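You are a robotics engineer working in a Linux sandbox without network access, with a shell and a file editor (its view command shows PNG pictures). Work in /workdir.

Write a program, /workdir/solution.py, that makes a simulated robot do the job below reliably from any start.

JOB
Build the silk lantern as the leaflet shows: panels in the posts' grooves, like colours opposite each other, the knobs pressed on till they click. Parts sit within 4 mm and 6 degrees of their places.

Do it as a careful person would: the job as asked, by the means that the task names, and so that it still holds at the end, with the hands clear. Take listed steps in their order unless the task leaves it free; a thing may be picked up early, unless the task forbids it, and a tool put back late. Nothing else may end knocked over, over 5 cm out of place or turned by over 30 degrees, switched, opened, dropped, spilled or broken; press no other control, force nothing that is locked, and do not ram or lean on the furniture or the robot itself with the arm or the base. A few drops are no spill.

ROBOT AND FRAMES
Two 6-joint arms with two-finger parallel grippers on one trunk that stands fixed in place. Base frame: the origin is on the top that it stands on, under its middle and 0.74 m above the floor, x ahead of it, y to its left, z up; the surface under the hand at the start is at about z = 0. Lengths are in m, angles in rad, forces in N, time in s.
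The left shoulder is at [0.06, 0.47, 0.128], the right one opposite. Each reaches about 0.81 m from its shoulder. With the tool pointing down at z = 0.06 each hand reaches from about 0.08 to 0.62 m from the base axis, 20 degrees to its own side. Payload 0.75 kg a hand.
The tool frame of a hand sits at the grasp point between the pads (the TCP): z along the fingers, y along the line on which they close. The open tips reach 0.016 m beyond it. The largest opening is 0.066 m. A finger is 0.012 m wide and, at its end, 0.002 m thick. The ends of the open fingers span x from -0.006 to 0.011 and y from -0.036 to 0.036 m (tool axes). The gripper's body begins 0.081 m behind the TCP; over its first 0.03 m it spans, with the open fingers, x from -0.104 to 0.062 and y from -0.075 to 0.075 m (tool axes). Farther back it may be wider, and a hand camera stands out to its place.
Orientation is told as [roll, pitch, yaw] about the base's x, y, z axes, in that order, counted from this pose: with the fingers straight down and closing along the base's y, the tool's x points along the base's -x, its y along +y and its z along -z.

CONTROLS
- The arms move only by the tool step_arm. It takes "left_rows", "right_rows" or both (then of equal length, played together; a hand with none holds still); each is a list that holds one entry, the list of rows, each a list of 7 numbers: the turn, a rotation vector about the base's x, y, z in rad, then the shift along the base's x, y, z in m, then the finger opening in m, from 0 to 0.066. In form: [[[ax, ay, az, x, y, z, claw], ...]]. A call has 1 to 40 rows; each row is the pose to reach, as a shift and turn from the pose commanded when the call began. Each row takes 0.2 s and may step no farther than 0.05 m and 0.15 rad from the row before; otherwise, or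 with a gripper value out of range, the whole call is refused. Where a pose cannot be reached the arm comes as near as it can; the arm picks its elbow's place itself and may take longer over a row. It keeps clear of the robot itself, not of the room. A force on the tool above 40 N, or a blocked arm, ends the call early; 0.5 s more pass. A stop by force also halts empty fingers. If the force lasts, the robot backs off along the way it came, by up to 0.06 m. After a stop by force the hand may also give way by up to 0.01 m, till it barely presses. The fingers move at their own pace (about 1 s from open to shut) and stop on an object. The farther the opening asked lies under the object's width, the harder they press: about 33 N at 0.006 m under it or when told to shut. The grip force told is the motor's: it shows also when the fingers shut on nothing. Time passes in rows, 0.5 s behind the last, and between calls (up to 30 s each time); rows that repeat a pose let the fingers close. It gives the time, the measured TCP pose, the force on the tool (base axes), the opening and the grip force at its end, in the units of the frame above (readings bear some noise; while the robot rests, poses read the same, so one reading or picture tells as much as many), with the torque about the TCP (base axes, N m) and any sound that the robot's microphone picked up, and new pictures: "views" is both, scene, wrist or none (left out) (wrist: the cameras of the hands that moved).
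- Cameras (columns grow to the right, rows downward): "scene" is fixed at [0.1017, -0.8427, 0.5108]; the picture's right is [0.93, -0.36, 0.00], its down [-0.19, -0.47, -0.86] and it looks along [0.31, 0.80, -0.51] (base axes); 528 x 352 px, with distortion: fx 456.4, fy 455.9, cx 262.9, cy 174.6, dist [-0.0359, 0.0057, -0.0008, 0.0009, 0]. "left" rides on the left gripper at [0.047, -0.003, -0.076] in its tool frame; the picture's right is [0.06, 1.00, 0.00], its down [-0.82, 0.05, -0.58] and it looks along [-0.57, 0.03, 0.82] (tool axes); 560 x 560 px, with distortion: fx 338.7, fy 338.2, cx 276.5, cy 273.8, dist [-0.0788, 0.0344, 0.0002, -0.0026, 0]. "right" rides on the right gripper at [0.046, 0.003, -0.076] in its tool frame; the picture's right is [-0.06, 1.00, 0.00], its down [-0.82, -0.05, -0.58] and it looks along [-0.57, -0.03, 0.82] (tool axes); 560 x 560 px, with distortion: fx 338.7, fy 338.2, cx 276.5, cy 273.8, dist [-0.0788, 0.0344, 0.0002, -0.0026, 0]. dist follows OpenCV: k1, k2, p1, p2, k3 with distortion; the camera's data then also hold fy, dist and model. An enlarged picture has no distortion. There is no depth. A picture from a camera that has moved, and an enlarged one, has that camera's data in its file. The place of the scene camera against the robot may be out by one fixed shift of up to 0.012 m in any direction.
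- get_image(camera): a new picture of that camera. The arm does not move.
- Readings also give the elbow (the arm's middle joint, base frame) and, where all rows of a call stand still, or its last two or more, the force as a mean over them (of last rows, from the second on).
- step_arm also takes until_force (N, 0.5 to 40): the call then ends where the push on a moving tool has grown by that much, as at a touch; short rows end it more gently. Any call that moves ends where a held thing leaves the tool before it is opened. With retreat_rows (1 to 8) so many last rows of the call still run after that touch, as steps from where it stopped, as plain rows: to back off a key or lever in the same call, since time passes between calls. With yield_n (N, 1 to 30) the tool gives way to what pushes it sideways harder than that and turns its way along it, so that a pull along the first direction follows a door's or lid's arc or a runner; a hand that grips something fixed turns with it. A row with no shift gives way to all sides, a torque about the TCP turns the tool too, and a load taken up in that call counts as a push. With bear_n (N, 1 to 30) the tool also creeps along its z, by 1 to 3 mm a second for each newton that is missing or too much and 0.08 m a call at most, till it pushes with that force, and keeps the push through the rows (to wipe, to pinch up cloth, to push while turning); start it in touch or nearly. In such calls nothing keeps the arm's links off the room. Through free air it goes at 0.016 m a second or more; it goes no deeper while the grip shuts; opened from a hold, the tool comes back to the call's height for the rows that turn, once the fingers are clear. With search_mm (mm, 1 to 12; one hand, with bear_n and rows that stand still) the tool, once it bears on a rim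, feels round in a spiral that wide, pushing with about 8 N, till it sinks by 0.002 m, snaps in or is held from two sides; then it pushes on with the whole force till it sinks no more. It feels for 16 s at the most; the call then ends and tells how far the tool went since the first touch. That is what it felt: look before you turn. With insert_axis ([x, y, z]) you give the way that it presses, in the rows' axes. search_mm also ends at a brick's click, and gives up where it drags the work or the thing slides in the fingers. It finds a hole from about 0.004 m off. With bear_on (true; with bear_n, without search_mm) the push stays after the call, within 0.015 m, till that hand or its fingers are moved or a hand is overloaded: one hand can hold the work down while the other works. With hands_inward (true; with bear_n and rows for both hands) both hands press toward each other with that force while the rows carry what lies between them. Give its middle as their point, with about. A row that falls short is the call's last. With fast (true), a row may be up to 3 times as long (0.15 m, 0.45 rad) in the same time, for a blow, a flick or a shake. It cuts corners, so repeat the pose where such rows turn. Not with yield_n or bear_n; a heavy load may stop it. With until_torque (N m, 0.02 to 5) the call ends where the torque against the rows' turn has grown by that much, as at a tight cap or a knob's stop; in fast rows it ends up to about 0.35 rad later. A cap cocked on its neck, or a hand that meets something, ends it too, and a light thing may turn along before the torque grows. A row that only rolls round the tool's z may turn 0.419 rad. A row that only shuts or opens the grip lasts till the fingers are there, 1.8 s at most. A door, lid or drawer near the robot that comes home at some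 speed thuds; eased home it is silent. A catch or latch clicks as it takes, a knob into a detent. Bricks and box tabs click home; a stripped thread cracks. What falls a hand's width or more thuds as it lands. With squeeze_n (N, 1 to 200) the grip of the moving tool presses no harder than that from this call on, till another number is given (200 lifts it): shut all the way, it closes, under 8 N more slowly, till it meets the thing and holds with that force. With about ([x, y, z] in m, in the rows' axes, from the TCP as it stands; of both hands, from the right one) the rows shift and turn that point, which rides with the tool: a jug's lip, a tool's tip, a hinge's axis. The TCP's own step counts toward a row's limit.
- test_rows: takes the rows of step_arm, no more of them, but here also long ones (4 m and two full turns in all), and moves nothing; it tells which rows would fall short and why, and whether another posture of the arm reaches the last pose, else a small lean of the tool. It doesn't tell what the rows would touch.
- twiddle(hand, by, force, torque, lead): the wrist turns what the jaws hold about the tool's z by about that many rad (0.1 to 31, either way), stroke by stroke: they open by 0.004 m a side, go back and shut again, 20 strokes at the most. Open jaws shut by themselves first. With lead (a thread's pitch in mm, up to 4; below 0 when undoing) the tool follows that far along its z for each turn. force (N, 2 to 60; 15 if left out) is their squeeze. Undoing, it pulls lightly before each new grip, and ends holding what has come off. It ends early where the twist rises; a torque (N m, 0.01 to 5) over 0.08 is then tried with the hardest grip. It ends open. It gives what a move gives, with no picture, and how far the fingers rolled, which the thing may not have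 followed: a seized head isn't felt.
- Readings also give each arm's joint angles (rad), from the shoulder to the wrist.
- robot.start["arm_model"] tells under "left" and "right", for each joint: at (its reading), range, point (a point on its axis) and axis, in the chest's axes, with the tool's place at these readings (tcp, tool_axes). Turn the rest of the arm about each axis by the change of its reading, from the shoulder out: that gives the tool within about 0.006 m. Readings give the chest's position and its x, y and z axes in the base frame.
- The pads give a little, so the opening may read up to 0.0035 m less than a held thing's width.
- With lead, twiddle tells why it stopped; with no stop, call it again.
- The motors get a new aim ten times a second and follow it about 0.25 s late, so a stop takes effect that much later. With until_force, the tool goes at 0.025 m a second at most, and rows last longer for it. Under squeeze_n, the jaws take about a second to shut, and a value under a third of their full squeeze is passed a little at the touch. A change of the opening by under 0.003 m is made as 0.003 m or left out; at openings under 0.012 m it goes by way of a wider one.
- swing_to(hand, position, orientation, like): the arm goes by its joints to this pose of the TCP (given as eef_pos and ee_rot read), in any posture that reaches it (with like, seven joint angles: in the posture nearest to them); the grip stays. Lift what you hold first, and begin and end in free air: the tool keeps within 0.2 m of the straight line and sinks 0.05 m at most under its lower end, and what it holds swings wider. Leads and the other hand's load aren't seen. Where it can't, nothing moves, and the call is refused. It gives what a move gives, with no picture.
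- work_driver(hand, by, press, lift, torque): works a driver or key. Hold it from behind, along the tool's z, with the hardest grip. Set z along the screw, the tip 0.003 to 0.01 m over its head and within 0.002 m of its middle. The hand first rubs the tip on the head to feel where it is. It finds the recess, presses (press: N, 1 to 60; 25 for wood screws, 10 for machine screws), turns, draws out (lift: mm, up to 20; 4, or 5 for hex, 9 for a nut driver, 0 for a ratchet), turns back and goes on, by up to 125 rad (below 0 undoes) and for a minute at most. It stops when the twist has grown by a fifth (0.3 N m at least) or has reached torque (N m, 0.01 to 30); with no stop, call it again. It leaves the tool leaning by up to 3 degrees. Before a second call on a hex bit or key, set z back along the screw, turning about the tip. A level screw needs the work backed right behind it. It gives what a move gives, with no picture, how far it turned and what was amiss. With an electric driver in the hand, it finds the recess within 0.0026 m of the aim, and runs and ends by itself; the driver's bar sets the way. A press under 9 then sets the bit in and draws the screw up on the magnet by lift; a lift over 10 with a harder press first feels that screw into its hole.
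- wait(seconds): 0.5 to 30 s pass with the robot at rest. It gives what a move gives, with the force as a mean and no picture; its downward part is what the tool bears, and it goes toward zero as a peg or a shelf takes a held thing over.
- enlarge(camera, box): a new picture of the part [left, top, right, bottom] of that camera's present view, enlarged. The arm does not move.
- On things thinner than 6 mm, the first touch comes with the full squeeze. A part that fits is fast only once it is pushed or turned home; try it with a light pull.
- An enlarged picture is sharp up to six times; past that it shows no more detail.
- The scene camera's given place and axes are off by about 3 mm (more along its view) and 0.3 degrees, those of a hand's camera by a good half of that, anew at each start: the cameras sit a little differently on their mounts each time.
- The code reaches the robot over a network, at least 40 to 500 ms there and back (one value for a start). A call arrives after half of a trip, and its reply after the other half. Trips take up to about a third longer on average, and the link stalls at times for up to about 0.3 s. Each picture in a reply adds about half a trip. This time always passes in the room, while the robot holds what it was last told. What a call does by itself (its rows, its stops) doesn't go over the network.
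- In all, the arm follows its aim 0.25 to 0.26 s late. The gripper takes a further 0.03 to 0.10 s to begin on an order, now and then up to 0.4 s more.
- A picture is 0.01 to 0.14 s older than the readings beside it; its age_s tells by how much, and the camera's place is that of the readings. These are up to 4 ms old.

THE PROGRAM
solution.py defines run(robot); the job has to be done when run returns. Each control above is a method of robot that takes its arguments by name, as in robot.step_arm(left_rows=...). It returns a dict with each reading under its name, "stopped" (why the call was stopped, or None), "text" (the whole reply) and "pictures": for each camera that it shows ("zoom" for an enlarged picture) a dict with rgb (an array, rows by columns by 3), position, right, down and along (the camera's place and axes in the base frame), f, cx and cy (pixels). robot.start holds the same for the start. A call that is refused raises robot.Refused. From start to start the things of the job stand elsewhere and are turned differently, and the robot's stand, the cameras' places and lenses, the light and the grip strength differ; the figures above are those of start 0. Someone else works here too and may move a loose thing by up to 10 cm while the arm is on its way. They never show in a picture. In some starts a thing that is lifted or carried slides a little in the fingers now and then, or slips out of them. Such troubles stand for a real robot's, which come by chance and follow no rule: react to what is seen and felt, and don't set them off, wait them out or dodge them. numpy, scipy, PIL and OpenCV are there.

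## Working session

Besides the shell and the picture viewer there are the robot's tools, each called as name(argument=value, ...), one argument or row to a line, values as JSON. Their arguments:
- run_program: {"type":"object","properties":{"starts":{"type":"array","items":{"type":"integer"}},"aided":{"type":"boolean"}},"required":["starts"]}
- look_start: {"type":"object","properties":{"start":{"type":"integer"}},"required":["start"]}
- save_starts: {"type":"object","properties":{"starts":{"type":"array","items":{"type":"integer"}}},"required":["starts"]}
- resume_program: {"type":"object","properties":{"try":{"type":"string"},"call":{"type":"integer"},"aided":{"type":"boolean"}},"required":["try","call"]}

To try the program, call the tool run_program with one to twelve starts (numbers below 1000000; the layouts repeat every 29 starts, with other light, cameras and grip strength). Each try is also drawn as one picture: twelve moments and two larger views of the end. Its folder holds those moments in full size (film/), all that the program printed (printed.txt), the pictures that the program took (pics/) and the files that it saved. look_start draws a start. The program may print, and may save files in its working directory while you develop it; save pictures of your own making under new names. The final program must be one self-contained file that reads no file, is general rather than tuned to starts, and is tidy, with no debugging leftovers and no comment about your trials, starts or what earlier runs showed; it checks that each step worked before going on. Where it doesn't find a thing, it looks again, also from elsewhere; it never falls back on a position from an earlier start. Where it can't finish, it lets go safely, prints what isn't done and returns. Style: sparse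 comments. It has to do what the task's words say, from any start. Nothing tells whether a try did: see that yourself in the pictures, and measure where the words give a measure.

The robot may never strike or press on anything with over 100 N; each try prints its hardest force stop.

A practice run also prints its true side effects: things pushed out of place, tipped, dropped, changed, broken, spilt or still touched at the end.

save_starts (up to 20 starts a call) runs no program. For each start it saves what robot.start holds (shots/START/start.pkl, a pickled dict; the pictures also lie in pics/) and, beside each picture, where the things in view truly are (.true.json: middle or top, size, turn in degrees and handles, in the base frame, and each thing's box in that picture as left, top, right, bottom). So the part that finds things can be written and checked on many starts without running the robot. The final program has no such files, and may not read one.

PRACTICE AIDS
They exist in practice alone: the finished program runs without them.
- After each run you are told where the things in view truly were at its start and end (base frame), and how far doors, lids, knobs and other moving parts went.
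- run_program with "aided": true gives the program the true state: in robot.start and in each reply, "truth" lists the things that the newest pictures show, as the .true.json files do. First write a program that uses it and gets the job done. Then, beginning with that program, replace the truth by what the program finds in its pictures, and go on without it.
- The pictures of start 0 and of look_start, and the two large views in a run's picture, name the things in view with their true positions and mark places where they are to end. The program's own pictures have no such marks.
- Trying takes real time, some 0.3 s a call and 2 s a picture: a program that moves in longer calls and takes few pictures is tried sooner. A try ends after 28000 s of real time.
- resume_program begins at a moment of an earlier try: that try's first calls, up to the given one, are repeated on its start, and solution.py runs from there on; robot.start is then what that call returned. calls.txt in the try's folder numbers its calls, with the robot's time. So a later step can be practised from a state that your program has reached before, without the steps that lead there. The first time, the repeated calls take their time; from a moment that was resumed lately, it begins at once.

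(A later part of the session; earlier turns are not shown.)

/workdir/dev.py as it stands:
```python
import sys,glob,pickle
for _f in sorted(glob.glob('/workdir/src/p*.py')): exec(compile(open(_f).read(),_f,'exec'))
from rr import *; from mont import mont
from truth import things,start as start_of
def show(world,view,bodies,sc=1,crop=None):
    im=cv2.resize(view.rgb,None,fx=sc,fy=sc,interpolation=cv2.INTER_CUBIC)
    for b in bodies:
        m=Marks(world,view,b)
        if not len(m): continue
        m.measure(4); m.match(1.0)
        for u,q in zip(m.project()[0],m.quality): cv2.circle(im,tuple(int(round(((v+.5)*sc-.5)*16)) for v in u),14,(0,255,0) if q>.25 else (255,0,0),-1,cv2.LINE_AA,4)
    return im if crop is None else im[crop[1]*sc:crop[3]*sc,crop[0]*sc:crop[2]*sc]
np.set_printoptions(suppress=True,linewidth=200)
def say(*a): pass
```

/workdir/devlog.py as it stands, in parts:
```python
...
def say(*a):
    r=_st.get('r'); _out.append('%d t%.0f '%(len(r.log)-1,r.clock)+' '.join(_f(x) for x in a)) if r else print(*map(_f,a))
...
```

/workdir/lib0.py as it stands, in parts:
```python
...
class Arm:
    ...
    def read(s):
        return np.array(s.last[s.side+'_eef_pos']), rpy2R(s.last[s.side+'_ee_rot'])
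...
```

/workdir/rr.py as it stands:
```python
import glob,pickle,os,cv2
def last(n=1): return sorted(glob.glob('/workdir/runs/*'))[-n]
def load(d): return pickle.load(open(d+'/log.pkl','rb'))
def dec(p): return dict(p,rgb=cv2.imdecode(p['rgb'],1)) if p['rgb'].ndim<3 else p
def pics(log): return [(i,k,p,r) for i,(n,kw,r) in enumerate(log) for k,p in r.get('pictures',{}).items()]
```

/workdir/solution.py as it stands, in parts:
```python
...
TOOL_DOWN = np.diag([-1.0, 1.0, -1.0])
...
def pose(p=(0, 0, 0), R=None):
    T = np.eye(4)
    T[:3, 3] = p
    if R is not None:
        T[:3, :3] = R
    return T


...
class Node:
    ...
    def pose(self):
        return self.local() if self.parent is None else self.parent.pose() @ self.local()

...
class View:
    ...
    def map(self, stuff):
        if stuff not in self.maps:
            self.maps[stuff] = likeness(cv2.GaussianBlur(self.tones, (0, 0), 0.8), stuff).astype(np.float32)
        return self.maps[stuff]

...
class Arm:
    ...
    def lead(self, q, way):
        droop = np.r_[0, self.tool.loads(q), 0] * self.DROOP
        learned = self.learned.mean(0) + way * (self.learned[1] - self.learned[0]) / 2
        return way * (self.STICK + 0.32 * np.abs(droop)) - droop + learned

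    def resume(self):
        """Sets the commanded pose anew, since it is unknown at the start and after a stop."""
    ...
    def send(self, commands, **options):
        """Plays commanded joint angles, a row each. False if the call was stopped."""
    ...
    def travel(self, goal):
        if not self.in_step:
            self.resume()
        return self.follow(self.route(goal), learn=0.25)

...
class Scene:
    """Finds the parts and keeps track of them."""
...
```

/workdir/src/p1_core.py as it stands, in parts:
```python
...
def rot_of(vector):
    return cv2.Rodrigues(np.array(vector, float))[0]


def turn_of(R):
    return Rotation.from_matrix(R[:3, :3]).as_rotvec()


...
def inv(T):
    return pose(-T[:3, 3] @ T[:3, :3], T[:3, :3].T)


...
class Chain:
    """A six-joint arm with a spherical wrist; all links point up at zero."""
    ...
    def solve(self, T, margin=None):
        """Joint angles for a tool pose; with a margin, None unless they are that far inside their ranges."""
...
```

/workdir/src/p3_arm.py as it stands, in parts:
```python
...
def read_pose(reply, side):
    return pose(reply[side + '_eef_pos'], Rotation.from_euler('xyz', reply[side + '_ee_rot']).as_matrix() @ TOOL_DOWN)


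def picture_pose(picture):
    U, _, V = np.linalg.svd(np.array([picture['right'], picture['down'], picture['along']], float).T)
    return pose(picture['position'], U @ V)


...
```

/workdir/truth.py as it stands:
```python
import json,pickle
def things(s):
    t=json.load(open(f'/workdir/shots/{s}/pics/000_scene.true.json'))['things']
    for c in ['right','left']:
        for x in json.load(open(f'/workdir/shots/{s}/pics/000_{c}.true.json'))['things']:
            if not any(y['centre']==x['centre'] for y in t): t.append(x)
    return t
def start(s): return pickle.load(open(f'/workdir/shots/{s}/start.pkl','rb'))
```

```bash
cd /workdir && cat > d4.py <<'EOF'
exec(open('dev.py').read())
L=load(sys.argv[1]); ch=Chain(L[0][2],'right')
for i in range(int(sys.argv[2]),int(sys.argv[3])):
    r=L[i][2]
    if 'right_eef_pos' in r:
        q=ch.solve(read_pose(r,'right')); j=np.array(r['right_joint angles'])[[0,1,3,4,5,6]]
        print(i,L[i][0],r['right_ee_rot'],r['right_eef_pos'],j,((q-j)*1e3).round(1))
    for k,p in r.get('pictures',{}).items(): print(i,k,p['position'],p['along'],p['right'])
print(L[199][2]['text'])
EOF
python d4.py runs/011_start2 195 209
```

```text
195 step_arm [-0.005, 0.002, 0.106] [0.2858, -0.2655, 0.2653] [ 0.738 -0.173  1.639 -0.003  1.681  0.63 ] [-0.2  0.8 -1.2  0.1 -0.4  1.5]
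196 right [ 0.2402 -0.2679  0.3405] [ 0.5743  0.0221 -0.8184] [-0.0478  0.9989 -0.0066]
197 zoom [ 0.2402 -0.2679  0.3404] [ 0.5741  0.0219 -0.8185] [-0.0478  0.9989 -0.0068]
198 zoom [ 0.2402 -0.2679  0.3403] [ 0.574   0.0217 -0.8186] [-0.0477  0.9989 -0.0069]
199 step_arm [-0.007, 0.014, 0.096] [0.2863, -0.2653, 0.2648] [ 0.733 -0.164  1.632  0.003  1.689  0.637] [ 0.5  0.4 -1.3 -0.3  0.9  0.8]
200 step_arm [-0.007, 0.012, 0.098] [0.2866, -0.2656, 0.2652] [ 0.733 -0.166  1.632  0.002  1.688  0.635] [-0.   1.5 -1.7 -0.5  1.6  0.1]
201 step_arm [0.002, 0.011, 0.096] [0.2865, -0.265, 0.2643] [ 0.73  -0.168  1.637  0.009  1.681  0.634] [ 0.3  0.2 -0.4 -0.8 -0.6  1.2]
202 step_arm [-0.006, 0.01, 0.098] [0.2858, -0.2646, 0.2647] [ 0.737 -0.166  1.635  0.003  1.684  0.639] [ 0.4  0.2 -1.7 -1.8  1.7  0.5]
203 step_arm [-0.005, 0.019, 0.091] [0.2871, -0.2653, 0.2638] [ 0.73  -0.161  1.632  0.007  1.689  0.639] [-1.2  0.8 -1.4  0.3  0.5 -0.4]
204 step_arm [-0.002, 0.005, 0.098] [0.2872, -0.2647, 0.2648] [ 0.733 -0.166  1.634  0.002  1.681  0.635] [ 0.9 -0.8 -0.1 -0.6 -1.3  1.1]
205 step_arm [-0.005, 0.016, 0.096] [0.2859, -0.2652, 0.2646] [ 0.733 -0.164  1.634  0.005  1.689  0.637] [-0.2 -0.2 -2.   0.5  0.6  0.4]
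206 step_arm [-0.007, 0.012, 0.089] [0.2862, -0.2654, 0.2637] [ 0.735 -0.166  1.637  0.002  1.684  0.646] [-0.8  0.5 -0.6 -0.4  0.6 -0.6]
207 step_arm [-0.007, 0.011, 0.089] [0.2859, -0.2655, 0.258] [ 0.735 -0.169  1.66   0.002  1.665  0.646] [ 0.   0.3 -1.3 -1.  -0.4  0.1]
208 right [ 0.2409 -0.2666  0.3336] [ 0.5664  0.0095 -0.8241] [-0.0297  0.9996 -0.0088]
clock: 357.8
left_eef_pos: [0.2962, 0.4709, 0.2986]
left_ee_rot: [0.004, -0.004, -0.002]
left_ft_force: [-0.6, -0.3, -0.7]
left_moment: [0.04, -0.02, -0.01]
left_opening: 0.0659
left_grip_force: 0.1
left_joint angles: [0.0, -0.38, 0.0, 1.717, -0.003, 1.801, -0.003]
left_elbow: [0.004, 0.47, 0.4291]
right_eef_pos: [0.2863, -0.2653, 0.2648]
right_ee_rot: [-0.007, 0.014, 0.096]
right_ft_force: [2.2, 2.0, 1.8]
right_moment: [-0.03, 0.07, 0.01]
right_opening: 0.0035
right_grip_force: 33.3
right_joint angles: [0.733, -0.164, 0.0, 1.632, 0.003, 1.689, 0.637]
right_elbow: [0.0669, -0.4631, 0.434]
right joints allow a turn about the tool's z of: [2.269, -3.665]
chest position: [0.0, -0.0, 0.1282]
chest axes: [[1.0, 0.0, 0.0], [0.0, 1.0, 0.0], [0.0, 0.0, 1.0]]
```

```bash
cd /workdir && cat > x1.py <<'EOF'

def run(robot):
    S=Scene(robot); a=S.right; a.resume(); a.travel(a.chain.solve(pose((.29,-.27,.27),TOOL_DOWN)))
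    def go(rows,**kw):
        r=robot.step_arm(right_rows=[[list(map(float,w))+[.066] for w in rows]],**kw); return np.r_[r['right_ee_rot'],r['right_eef_pos']]*1e3
    def rep(name,f,n=14):
        v=np.array([f() for _ in range(n)]); d=np.diff(v,axis=0); say(name,'sd',v[2:].std(0),'sd step',d.std(0)/1.414,'mean step',d.mean(0))
    z=lambda h:[0,0,0,0,0,h]
    rep('zero',lambda:go([z(0)]))
    rep('zero x5',lambda:go([z(0)]*5))
    rep('out-back 1mm',lambda:go([z(.001),z(0)]))
    rep('out-back 6mm',lambda:go([z(.006),z(.006),z(.003),z(0)]))
    rep('out-back 6mm rest',lambda:go([z(.006),z(.006),z(.003),z(0),z(0),z(0),z(0),z(0)]))
    rep('out-back 20mm slow',lambda:go([z(.02),z(.02)]+[z(h) for h in np.linspace(.018,0,10)]))
    rep('down 0.3mm',lambda:go([z(-.0003)]))
    rep('down 1mm',lambda:go([z(-.001)]))
    rep('down 3mm',lambda:go([z(-.0015),z(-.003)]))
    go([z(.03),z(.06),z(.055)])
    rep('down 1mm until',lambda:go([z(-.001)],until_force=20))
    rep('down 3mm until',lambda:go([z(-.0015),z(-.003)],until_force=20))
    def sw():
        r=robot.swing_to(hand='right',position=[.29,-.27,.28],orientation=[0,0,0]); r=robot.swing_to(hand='right',position=[.29,-.27,.27],orientation=[0,0,0]); return np.r_[r['right_ee_rot'],r['right_eef_pos']]*1e3
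    rep('swing',sw)
EOF
cat src/p*.py x1.py devlog.py > solution.py
```

```text
(no output)
```

run_program(
  starts=[2],
)

```text
start 2: the program ran to its end; ended at 231 s after 185 calls; force stops 0; side effects: none; picture: runs/012_start2/film.png
truly, at the start (base frame, m): lantern base middle [0.306, -0.209, 0.015], turned -83.0 degrees; battery candle middle [0.109, -0.249, 0.033], turned -88.0 degrees; grooved post middle [0.439, -0.293, 0.088], turned -92.0 degrees; grooved post middle [0.437, -0.353, 0.088], turned -2.0 degrees; grooved post middle [0.497, -0.356, 0.088], turned -92.0 degrees; grooved post middle [0.499, -0.296, 0.088], turned 178.0 degrees; pink silk panel middle [0.439, 0.058, 0.065], turned -2.0 degrees; teal silk panel middle [0.437, 0.017, 0.065], turned -2.0 degrees; pink silk panel middle [0.434, -0.079, 0.065], turned -2.0 degrees; teal silk panel middle [0.436, -0.029, 0.065], turned -2.0 degrees; lantern frame middle [0.173, 0.078, 0.006], turned -85.0 degrees; brass knob middle [0.207, -0.366, 0.013], turned 147.0 degrees; brass knob middle [0.461, -0.181, 0.013], turned -110.0 degrees; brass knob middle [0.298, -0.361, 0.013], turned 35.0 degrees; brass knob middle [0.167, -0.192, 0.013], turned -144.0 degrees; panel holder middle [0.436, -0.008, 0.014], turned -92.0 degrees
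truly, at the end (base frame, m): lantern base middle [0.306, -0.209, 0.015], turned -83.0 degrees; battery candle middle [0.109, -0.249, 0.033], turned -88.0 degrees; grooved post middle [0.439, -0.293, 0.088], turned -92.0 degrees; grooved post middle [0.437, -0.353, 0.088], turned -2.0 degrees; grooved post middle [0.497, -0.356, 0.088], turned -92.0 degrees; grooved post middle [0.499, -0.296, 0.088], turned 178.0 degrees; pink silk panel middle [0.439, 0.058, 0.065], turned -2.0 degrees; teal silk panel middle [0.437, 0.017, 0.065], turned -2.0 degrees; pink silk panel middle [0.434, -0.079, 0.065], turned -2.0 degrees; teal silk panel middle [0.436, -0.029, 0.065], turned -2.0 degrees; lantern frame middle [0.173, 0.078, 0.006], turned -85.0 degrees; brass knob middle [0.207, -0.366, 0.013], turned 147.0 degrees; brass knob middle [0.461, -0.181, 0.013], turned -110.0 degrees; brass knob middle [0.298, -0.361, 0.013], turned 35.0 degrees; brass knob middle [0.167, -0.192, 0.013], turned -144.0 degrees; panel holder middle [0.436, -0.008, 0.014], turned -92.0 degrees
```

```bash
cd /workdir && cat $(ls -d runs/* | tail -1)/say.txt
```

```text
16 t15 zero sd [0.00 0.00 0.00 0.16 0.06 0.06] sd step [0.00 0.00 0.00 0.04 0.03 0.03] mean step [0.00 0.00 0.00 -0.05 -0.02 -0.02]
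30 t37 zero x5 sd [0.94 0.75 0.94 0.21 0.09 0.15] sd step [0.38 0.38 0.38 0.06 0.04 0.03] mean step [0.15 -0.15 0.15 -0.05 -0.02 0.04]
44 t51 out-back 1mm sd [0.99 0.28 0.28 0.04 0.18 0.14] sd step [0.38 0.19 0.19 0.03 0.06 0.05] mean step [0.15 -0.08 0.08 -0.01 0.03 0.03]
58 t71 out-back 6mm sd [0.00 0.94 0.00 0.06 0.17 0.50] sd step [0.19 0.87 0.19 0.08 0.14 0.34] mean step [0.08 -0.15 -0.08 -0.01 0.02 0.07]
72 t102 out-back 6mm rest sd [0.90 0.99 0.37 0.17 0.12 0.56] sd step [0.83 0.96 0.28 0.13 0.12 0.43] mean step [0.15 0.00 0.00 -0.01 -0.02 0.08]
86 t144 out-back 20mm slow sd [1.01 1.65 0.00 0.21 0.32 0.35] sd step [1.02 1.44 0.00 0.18 0.19 0.20] mean step [-0.08 0.15 0.00 -0.02 -0.04 -0.06]
100 t155 down 0.3mm sd [0.75 0.87 0.00 0.21 0.18 0.75] sd step [0.87 0.78 0.00 0.11 0.10 0.18] mean step [-0.15 0.00 0.00 0.00 0.01 -0.23]
114 t167 down 1mm sd [0.82 0.99 0.49 0.14 0.10 3.62] sd step [0.78 0.96 0.19 0.13 0.12 0.55] mean step [0.00 0.00 0.08 0.03 0.02 -1.02]
128 t181 down 3mm sd [1.89 1.96 0.43 0.31 0.26 9.93] sd step [1.08 1.31 0.19 0.19 0.16 0.44] mean step [0.23 -0.23 -0.08 -0.02 -0.01 -2.82]
143 t193 down 1mm until sd [0.64 1.11 0.43 0.19 0.20 3.27] sd step [0.89 1.19 0.34 0.17 0.13 0.47] mean step [0.31 -0.31 0.08 0.10 0.09 -0.86]
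157 t207 down 3mm until sd [1.26 1.47 0.00 0.39 0.37 10.54] sd step [1.02 1.29 0.19 0.24 0.23 0.33] mean step [0.08 -0.08 -0.08 -0.04 -0.04 -2.98]
185 t231 swing sd [0.00 0.94 0.37 0.20 0.11 0.21] sd step [0.38 0.96 0.39 0.10 0.11 0.22] mean step [-0.15 0.00 0.00 0.04 0.01 -0.08]
185 t231 cpu 0.33
```

```bash
cd /workdir && cat > x1.py <<'EOF'

def run(robot):
    S=Scene(robot); a=S.right; a.resume(); a.travel(a.chain.solve(pose((.29,-.27,.27),TOOL_DOWN)))
    def val(r): return np.r_[r['right_ee_rot'],r['right_eef_pos'],np.array(r['right_joint angles'])[[0,1,3,4,5,6]]]*1e3
    def go(rows,**kw): return val(robot.step_arm(right_rows=[[list(map(float,w))+[.066] for w in rows]],**kw))
    def rep(name,f,n=12,all=False):
        v=np.array([f() for _ in range(n)]); d=np.diff(v,axis=0); say(name,'sd step',d.std(0)/1.414,'mean step',d.mean(0)[:6])
        if all: say('   ',*[np.round(v[:,k]-v[0,k]).astype(int).tolist() for k in all])
    z=lambda h,*t:[*(t or (0,0,0)),0,0,h]
    rep('tiny turn',lambda:go([z(.006,1e-5,0,0),z(.006),z(.003),z(0,1e-5,0,0)]))
    rep('turn out-back',lambda:go([z(.006,.01,.01,.01),z(.006,.01,.01,.01),z(.003,.005,.005,.005),z(0)]))
    rep('turn steps x',lambda:go([z(0,.001,0,0)]),20,[0,6,9])
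    rep('turn steps y',lambda:go([z(0,0,.001,0)]),20,[1,7,10])
    go([z(0,-.02,-.02,0)])
    q=a.q.copy(); way=np.array([1,-1,1,1,-1,1.]); c=q+a.lead(q,way); b=q-way*np.array([5,5,15,5,12,5])*1e-3; b=b+a.lead(b,-way)
    def seq(ts,rest=0):
        a.send([b+(c-b)*t for t in ts]); return val(a.reply)
    rep('settle fast',lambda:seq([0,0,.7,.85,1]),12,[6,9])
    rep('settle slow',lambda:seq([0,0,.3,.5,.6,.7,.8,.85,.9,.95,1]),12,[6,9])
    rep('settle slow rest',lambda:seq([0,0,.3,.5,.6,.7,.8,.85,.9,.95,1,1,1,1]),12,[6,9])
    def two():
        seq([0,0]); seq([.3,.5,.6,.7,.8,.85,.9]); return seq([.95,1])
    rep('settle calls',two,12,[6,9])
EOF
cat src/p*.py x1.py devlog.py > solution.py
```

```text
(no output)
```

run_program(
  starts=[2],
)

```text
start 2: the program ran to its end; ended at 213 s after 139 calls; force stops 0; side effects: none; picture: runs/013_start2/film.png
truly, at the start (base frame, m): lantern base middle [0.306, -0.209, 0.015], turned -83.0 degrees; battery candle middle [0.109, -0.249, 0.033], turned -88.0 degrees; grooved post middle [0.439, -0.293, 0.088], turned -92.0 degrees; grooved post middle [0.437, -0.353, 0.088], turned -2.0 degrees; grooved post middle [0.497, -0.356, 0.088], turned -92.0 degrees; grooved post middle [0.499, -0.296, 0.088], turned 178.0 degrees; pink silk panel middle [0.439, 0.058, 0.065], turned -2.0 degrees; teal silk panel middle [0.437, 0.017, 0.065], turned -2.0 degrees; pink silk panel middle [0.434, -0.079, 0.065], turned -2.0 degrees; teal silk panel middle [0.436, -0.029, 0.065], turned -2.0 degrees; lantern frame middle [0.173, 0.078, 0.006], turned -85.0 degrees; brass knob middle [0.207, -0.366, 0.013], turned 147.0 degrees; brass knob middle [0.461, -0.181, 0.013], turned -110.0 degrees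; brass knob middle [0.298, -0.361, 0.013], turned 35.0 degrees; brass knob middle [0.167, -0.192, 0.013], turned -144.0 degrees; panel holder middle [0.436, -0.008, 0.014], turned -92.0 degrees
truly, at the end (base frame, m): lantern base middle [0.306, -0.209, 0.015], turned -83.0 degrees; battery candle middle [0.109, -0.249, 0.033], turned -88.0 degrees; grooved post middle [0.439, -0.293, 0.088], turned -92.0 degrees; grooved post middle [0.437, -0.353, 0.088], turned -2.0 degrees; grooved post middle [0.497, -0.356, 0.088], turned -92.0 degrees; grooved post middle [0.499, -0.296, 0.088], turned 178.0 degrees; pink silk panel middle [0.439, 0.058, 0.065], turned -2.0 degrees; teal silk panel middle [0.437, 0.017, 0.065], turned -2.0 degrees; pink silk panel middle [0.434, -0.079, 0.065], turned -2.0 degrees; teal silk panel middle [0.436, -0.029, 0.065], turned -2.0 degrees; lantern frame middle [0.173, 0.078, 0.006], turned -85.0 degrees; brass knob middle [0.207, -0.366, 0.013], turned 147.0 degrees; brass knob middle [0.461, -0.181, 0.013], turned -110.0 degrees; brass knob middle [0.298, -0.361, 0.013], turned 35.0 degrees; brass knob middle [0.167, -0.192, 0.013], turned -144.0 degrees; panel holder middle [0.436, -0.008, 0.014], turned -92.0 degrees
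```

```bash
cd /workdir && cat $(ls -d runs/* | tail -1)/say.txt
```

```text
14 t20 tiny turn sd step [1.12 1.49 0.43 0.29 0.18 0.62 0.60 0.44 2.00 0.00 1.34 1.12] mean step [0.18 -0.36 0.00 -0.05 -0.02 0.08]
26 t37 turn out-back sd step [1.60 2.34 2.75 0.30 0.40 0.48 2.19 0.55 1.80 2.88 2.41 4.53] mean step [0.00 0.00 -0.64 -0.05 -0.08 0.00]
46 t53 turn steps x sd step [1.32 0.76 0.00 0.14 0.16 0.16 0.56 0.45 0.90 1.11 1.18 0.00] mean step [0.63 -0.11 0.00 -0.01 0.06 -0.09]
46 t53     [0 2 3 3 3 1 1 1 5 5 5 5 5 5 12 12 12 12 12 12] [0 2 2 2 2 2 2 2 2 2 2 2 0 0 -2 -2 -2 -2 -2 -2] [0 0 0 0 0 0 0 0 0 0 0 0 0 0 7 8 8 8 8 8]
66 t69 turn steps y sd step [1.24 1.75 0.00 0.24 0.26 0.10 0.62 0.32 0.16 0.97 1.55 0.69] mean step [0.16 0.84 0.00 -0.13 -0.08 0.03]
66 t69     [0 -2 -2 -2 -2 2 2 2 2 2 2 5 5 5 5 5 14 12 12 16] [0 0 0 0 0 0 0 -2 -2 -2 -2 -2 -2 -2 -2 -2 -2 -2 -2 -2] [0 -3 -3 -3 -3 -2 -2 -2 -2 -2 -2 0 0 0 0 0 9 9 9 10]
79 t90 settle fast sd step [2.34 2.47 1.33 0.36 0.50 0.36 2.16 1.57 1.70 2.11 1.73 2.00] mean step [-0.36 0.00 -0.09 -0.04 0.02 -0.06]
79 t90     [0 0 0 1 0 3 -2 0 1 -2 5 3] [0 -5 -1 -3 0 -3 0 -3 0 0 -3 -3]
91 t123 settle slow sd step [1.17 2.28 1.49 0.43 0.39 0.29 1.66 1.56 1.60 1.93 2.46 2.09] mean step [0.00 0.27 0.09 -0.01 -0.10 -0.01]
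91 t123     [0 -2 -4 -5 0 -2 -4 -5 -5 -2 -5 -4] [0 0 2 2 0 0 2 4 0 4 7 2]
103 t164 settle slow rest sd step [1.60 2.05 2.70 0.43 0.41 0.36 1.78 1.57 2.39 2.44 1.95 2.58] mean step [-0.36 -0.36 0.27 0.05 -0.08 0.05]
103 t164     [0 0 -5 0 -2 -5 -3 -3 -3 -2 -3 -2] [0 -5 0 -3 -5 -3 0 0 0 -5 -1 -5]
139 t213 settle calls sd step [1.91 2.83 1.82 0.37 0.33 0.20 1.22 2.31 2.01 1.72 2.90 1.87] mean step [0.00 -0.64 -0.36 0.02 0.05 -0.06]
139 t213     [0 0 -1 -1 0 4 2 0 0 2 2 4] [0 -4 0 0 1 0 1 0 -2 -5 -2 -5]
139 t213 cpu 0.55
```

```bash
cd /workdir && cat > d4.py <<'EOF'
exec(open('dev.py').read())
L=load(sys.argv[1]); ch=Chain(L[0][2],'right'); M=[];J=[]
for i,(n,kw,r) in enumerate(L):
    if 'right_eef_pos' in r: last_=r
    if n=='get_image' and kw['camera']=='right':
        M.append(inv(read_pose(last_,'right'))@picture_pose(r['pictures']['right'])); J.append((np.array(last_['right_joint angles'])[[0,1,3,4,5,6]],picture_pose(r['pictures']['right']),last_['right_eef_pos'],ch.solve(read_pose(last_,'right'))))
        k=r
print({a:b for a,b in k.items() if a!='pictures'}, {a:b for a,b in k['pictures']['right'].items() if a!='rgb'})
D=np.array([np.r_[turn_of(m@inv(M[0])),(m-M[0])[:3,3]] for m in M])*1e3
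print(len(D),D.mean(0).round(2),D.std(0).round(2))
m=pose(M[0][:3,3]+D.mean(0)[3:]*1e-3,rot_of(D.mean(0)[:3]*1e-3)@M[0][:3,:3])
E=np.array([np.r_[ch.solve(C@inv(m))-j,(C@inv(m))[:3,3]-p,q-j] for j,C,p,q in J])*1e3
print(E.mean(0).round(2),'\n',E.std(0).round(2))
EOF
python d4.py runs/011_start2
```

```text
{'stopped': None, 'text': 'taken', 'taken': ''} {'position': array([ 0.2102, -0.1941,  0.1629]), 'right': array([-0.0632, -0.998 ,  0.0048]), 'down': array([-0.8143,  0.0543,  0.5778]), 'along': array([-0.577 ,  0.0327, -0.8161]), 'f': 338.7, 'cx': 276.5, 'cy': 273.8, 'fy': 338.2, 'dist': array([-0.0788,  0.0344,  0.0002, -0.0026,  0.    ]), 'model': 'radial', 'age_s': 0.017}
107 [ 1.1   0.54 -1.09  0.81 -0.67  0.67] [0.73 0.82 0.67 0.6  0.45 0.22]
[-1.2   0.63 -1.62 -0.59  0.71 -0.39  0.46 -0.31 -0.02  0.   -0.09 -0.66 -0.24  0.27  0.78] 
 [1.19 1.99 2.9  0.85 1.47 1.31 0.33 0.46 0.21 0.71 0.92 1.17 0.9  1.18 1.14]
```

```bash
cd /workdir && cat > x1.py <<'EOF'

def run(robot):
    S=Scene(robot); a=S.right; a.resume(); a.travel(a.chain.solve(pose((.29,-.27,.27),TOOL_DOWN)))
    mount=a.camera.T
    def val(r):
        T=picture_pose(robot.get_image(camera='right')['pictures']['right'])@inv(mount)
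        return np.r_[turn_of(T[:3,:3]@TOOL_DOWN.T),T[:3,3],a.chain.solve(T)]*1e3
    def go(rows,**kw): return val(robot.step_arm(right_rows=[[list(map(float,w))+[.066] for w in rows]],**kw))
    def rep(name,f,n):
        v=np.array([f() for _ in range(n)]); say(name)
        for k in range(12): say('   ','rx ry rz x y z q0 q1 q2 q3 q4 q5'.split()[k],' '.join('%.1f'%x for x in v[:,k]-v[0,k]))
    rep('turn steps x',lambda:go([[.0015,0,0,0,0,0]]),22)
    rep('shift steps y',lambda:go([[0,0,0,0,.0004,0]]),22)
EOF
cat src/p*.py x1.py devlog.py > solution.py
```

```text
(no output)
```

run_program(
  starts=[2],
)

```text
start 2: the program ran to its end; ended at 47 s after 90 calls; force stops 0; side effects: none; picture: runs/014_start2/film.png
truly, at the start (base frame, m): lantern base middle [0.306, -0.209, 0.015], turned -83.0 degrees; battery candle middle [0.109, -0.249, 0.033], turned -88.0 degrees; grooved post middle [0.439, -0.293, 0.088], turned -92.0 degrees; grooved post middle [0.437, -0.353, 0.088], turned -2.0 degrees; grooved post middle [0.497, -0.356, 0.088], turned -92.0 degrees; grooved post middle [0.499, -0.296, 0.088], turned 178.0 degrees; pink silk panel middle [0.439, 0.058, 0.065], turned -2.0 degrees; teal silk panel middle [0.437, 0.017, 0.065], turned -2.0 degrees; pink silk panel middle [0.434, -0.079, 0.065], turned -2.0 degrees; teal silk panel middle [0.436, -0.029, 0.065], turned -2.0 degrees; lantern frame middle [0.173, 0.078, 0.006], turned -85.0 degrees; brass knob middle [0.207, -0.366, 0.013], turned 147.0 degrees; brass knob middle [0.461, -0.181, 0.013], turned -110.0 degrees; brass knob middle [0.298, -0.361, 0.013], turned 35.0 degrees; brass knob middle [0.167, -0.192, 0.013], turned -144.0 degrees; panel holder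 middle [0.436, -0.008, 0.014], turned -92.0 degrees
truly, at the end (base frame, m): lantern base middle [0.306, -0.209, 0.015], turned -83.0 degrees; battery candle middle [0.109, -0.249, 0.033], turned -88.0 degrees; grooved post middle [0.439, -0.293, 0.088], turned -92.0 degrees; grooved post middle [0.437, -0.353, 0.088], turned -2.0 degrees; grooved post middle [0.497, -0.356, 0.088], turned -92.0 degrees; grooved post middle [0.499, -0.296, 0.088], turned 178.0 degrees; pink silk panel middle [0.439, 0.058, 0.065], turned -2.0 degrees; teal silk panel middle [0.437, 0.017, 0.065], turned -2.0 degrees; pink silk panel middle [0.434, -0.079, 0.065], turned -2.0 degrees; teal silk panel middle [0.436, -0.029, 0.065], turned -2.0 degrees; lantern frame middle [0.173, 0.078, 0.006], turned -85.0 degrees; brass knob middle [0.207, -0.366, 0.013], turned 147.0 degrees; brass knob middle [0.461, -0.181, 0.013], turned -110.0 degrees; brass knob middle [0.298, -0.361, 0.013], turned 35.0 degrees; brass knob middle [0.167, -0.192, 0.013], turned -144.0 degrees; panel holder middle [0.436, -0.008, 0.014], turned -92.0 degrees
```

```bash
cd /workdir && cat $(ls -d runs/* | tail -1)/say.txt | cut -d' ' -f3-
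```

```text
turn steps x
    rx 0.0 3.3 3.4 9.5 9.6 9.6 9.7 9.7 9.8 9.8 18.4 18.5 22.0 22.1 28.8 28.9 29.0 29.3 29.3 29.3 32.8 39.5
    ry 0.0 -3.2 -3.2 0.7 0.8 0.8 0.8 0.8 0.8 0.8 1.5 1.5 -2.2 -2.2 1.7 1.8 1.8 1.5 1.4 1.4 -3.2 -0.2
    rz 0.0 -0.6 -0.6 -1.6 -1.7 -1.8 -1.8 -1.8 -1.8 -1.8 -2.5 -2.6 4.0 4.1 3.8 3.9 3.9 4.0 4.3 4.4 4.2 4.4
    x 0.0 -0.2 -0.3 -1.0 -1.1 -1.1 -1.2 0.0 -0.1 -0.1 -0.2 -0.2 -0.6 -0.6 -1.1 -1.1 -1.1 -1.0 -0.8 -0.9 -0.8 -0.7
    y 0.0 -0.1 -0.2 0.5 0.4 0.3 0.3 -0.8 -0.8 -0.9 0.1 -0.0 -0.3 -0.3 0.3 0.4 0.3 -0.1 0.0 0.0 0.2 0.8
    z 0.0 0.1 0.0 0.1 0.1 0.0 0.0 0.0 0.0 -0.1 0.1 0.1 0.1 0.1 0.2 0.1 0.1 0.1 0.1 -0.0 0.2 -0.7
    q0 0.0 -0.1 -0.2 -1.6 -1.7 -2.0 -1.8 -7.4 -7.2 -7.4 -9.2 -9.4 -9.3 -9.4 -11.9 -12.0 -12.2 -13.5 -13.6 -13.3 -13.1 -16.4
    q1 0.0 -3.5 -4.0 -4.9 -5.4 -5.6 -5.9 -5.5 -5.8 -6.1 -7.5 -7.8 -12.6 -12.6 -13.5 -13.5 -13.8 -14.5 -13.8 -14.1 -17.1 -17.3
    q2 0.0 3.2 4.0 4.5 5.0 5.7 5.9 5.5 5.8 6.4 7.5 7.7 12.8 12.8 13.4 13.8 14.0 14.7 14.0 14.6 17.0 20.6
    q3 0.0 0.4 0.5 7.6 7.8 7.8 7.9 7.9 8.0 8.0 15.0 15.1 15.3 15.4 23.2 23.4 23.4 23.5 23.4 23.4 23.1 30.2
    q4 0.0 -4.2 -4.6 -5.4 -5.4 -5.8 -5.8 -5.8 -5.8 -6.2 -10.9 -10.9 -16.1 -16.2 -17.3 -17.6 -17.7 -18.0 -18.1 -18.5 -23.6 -28.9
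    q5 0.0 0.6 0.5 1.0 1.0 0.7 1.0 -4.6 -4.4 -4.7 -4.9 -5.1 -11.6 -11.7 -13.1 -13.2 -13.5 -14.8 -15.3 -15.1 -14.8 -17.6
shift steps y
    rx 0.0 0.0 0.2 0.4 0.6 0.8 1.0 1.2 1.6 1.8 2.0 2.3 2.6 2.9 3.3 4.1 4.4 4.7 4.2 4.5 4.5 4.9
    ry 0.0 0.1 -0.0 -0.1 -0.3 -0.4 -0.6 -0.8 -0.7 -0.9 -1.1 -1.3 -1.6 -2.0 -2.3 -2.9 -3.3 -3.6 -3.1 -3.4 -3.1 -3.4
    rz 0.0 -0.0 -0.0 0.0 0.1 0.1 -0.0 0.1 -0.5 -0.4 -0.3 -0.6 -0.6 -1.0 -1.1 -1.3 -1.2 -1.1 -1.3 -1.2 -1.1 -1.0
    x 0.0 -0.1 -0.1 -0.2 -0.2 -0.2 -0.3 -0.2 -0.8 -0.8 -0.8 -1.0 -0.9 -1.1 -1.2 -1.9 -1.9 -1.8 -2.1 -1.9 -2.5 -2.3
    y 0.0 0.0 -0.1 -0.1 -0.1 -0.0 -0.0 -0.0 0.7 0.7 0.7 1.0 1.1 1.3 1.6 2.6 2.8 2.9 3.8 3.9 4.5 4.6
    z 0.0 -0.0 0.0 0.1 0.2 0.2 0.3 0.4 0.4 0.5 0.6 0.7 0.9 1.1 1.2 1.5 1.7 1.7 1.6 1.9 1.5 1.8
    q0 0.0 0.2 -0.1 0.1 0.1 0.0 0.2 0.2 3.1 3.1 3.1 4.2 4.0 4.9 6.1 10.0 10.3 10.5 13.3 13.3 15.8 15.8
    q1 0.0 -0.2 -0.5 -0.8 -0.9 -1.0 -1.3 -1.4 -1.5 -1.6 -1.7 -1.7 -1.5 -1.7 -1.7 -1.7 -1.6 -1.5 0.1 0.5 0.6 0.9
    q2 0.0 0.3 0.5 0.5 0.2 0.2 0.2 -0.1 0.1 -0.2 -0.1 -0.5 -1.3 -1.8 -2.2 -3.4 -3.8 -3.9 -5.6 -6.7 -5.6 -6.7
    q3 0.0 0.1 0.1 0.2 0.3 0.3 0.4 0.4 0.6 0.7 0.7 0.8 0.8 0.8 0.8 0.9 0.9 0.9 0.7 0.8 1.0 1.0
    q4 0.0 0.0 -0.1 0.0 0.1 -0.1 -0.1 0.0 -0.3 -0.2 -0.5 -0.5 -0.2 -0.0 -0.1 -0.2 -0.3 -0.6 -0.1 0.2 -0.8 -0.5
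    q5 0.0 0.2 -0.1 0.1 0.0 0.0 0.3 0.2 3.7 3.6 3.5 5.0 4.7 6.0 7.3 11.5 11.7 11.8 14.7 14.7 17.1 17.0
cpu 1.44
```

```bash
cd /workdir && cat > d4.py <<'EOF'
exec(open('dev.py').read())
L=load('runs/014_start2'); P=[dec(p) for i,k,p,r in pics(L) if i>0]
R=[r for n,kw,r in L if n=='step_arm'][-44:]
g=[cv2.cvtColor(p['rgb'],cv2.COLOR_RGB2GRAY) for p in P]
pts=cv2.goodFeaturesToTrack(g[0][:190],60,.02,8)
T0=picture_pose(P[0]); K=np.array([[338.7,0,276.5],[0,338.2,273.8],[0,0,1]]); D=np.array(P[0]['dist'])
ray=np.c_[cv2.undistortPoints(pts,K,D)[:,0],np.ones(len(pts))]@T0[:3,:3].T; W=T0[:3,3]+ray*((0.02-T0[2,3])/ray[:,2:])
for k in range(22):
    n,st,_=cv2.calcOpticalFlowPyrLK(g[0],g[k],pts,None); T=inv(picture_pose(P[k]))
    u=cv2.projectPoints(W,cv2.Rodrigues(T[:3,:3])[0],T[:3,3],K,D)[0]
    print(k,np.median((n-pts)[:,0],0).round(2),np.median((u-pts)[:,0],0).round(2),(np.array(R[k]['right_joint angles'])-R[0]['right_joint angles'])[[0,1,3,4,5,6]]*1e3)
EOF
python d4.py
```

```text
0 [0. 0.] [-0.  0.] [0. 0. 0. 0. 0. 0.]
1 [-1.11 -0.92] [-0.94 -0.86] [ 2. -3.  4.  0. -4.  2.]
2 [-1.03 -0.75] [-0.83 -0.71] [ 2. -3.  4.  0. -4.  2.]
3 [-3.5  0.9] [-3.43  1.32] [ 0. -3.  4.  7. -5.  2.]
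4 [-3.77  0.92] [-3.33  1.47] [ 0. -5.  6.  9. -5.  2.]
5 [-3.42  1.16] [-3.24  1.48] [ 0. -5.  6.  9. -5.  2.]
6 [-3.67  1.05] [-3.26  1.62] [ 0. -5.  6.  9. -5.  2.]
7 [-2.16  0.09] [-1.91  0.1 ] [-5. -5.  6.  9. -5. -3.]
8 [-2.12  0.1 ] [-1.95  0.23] [-5. -5.  6.  9. -5. -3.]
9 [-2.04  0.24] [-1.85  0.24] [-5. -5.  7.  9. -5. -3.]
10 [-5.74  0.4 ] [-5.5  0.7] [ -8.  -7.   7.  16. -11.  -3.]
11 [-5.71  0.45] [-5.4   0.69] [ -8.  -7.   7.  16. -11.  -3.]
12 [-6.67 -0.09] [-6.33  0.39] [ -8. -12.  13.  16. -16. -10.]
13 [-6.55 -0.17] [-6.37  0.39] [ -8. -12.  13.  16. -16. -10.]
14 [-9.29  1.58] [-8.96  2.28] [-10. -12.  13.  23. -17. -12.]
15 [-9.22  1.63] [-8.99  2.35] [-10. -12.  13.  23. -17. -12.]
16 [-9.14  1.71] [-8.92  2.32] [-10. -12.  14.  23. -17. -12.]
17 [-8.87  1.38] [-8.63  2.09] [-12. -14.  14.  23. -17. -14.]
18 [-8.84  1.5 ] [-8.74  1.8 ] [-12. -14.  14.  24. -17. -14.]
19 [-8.77  1.33] [-8.73  1.94] [-12. -14.  14.  24. -17. -14.]
20 [-10.09  -0.24] [-10.04   0.35] [-12. -15.  16.  24. -23. -14.]
21 [-12.65   1.21] [-12.62   1.44] [-14. -17.  20.  30. -28. -16.]
```

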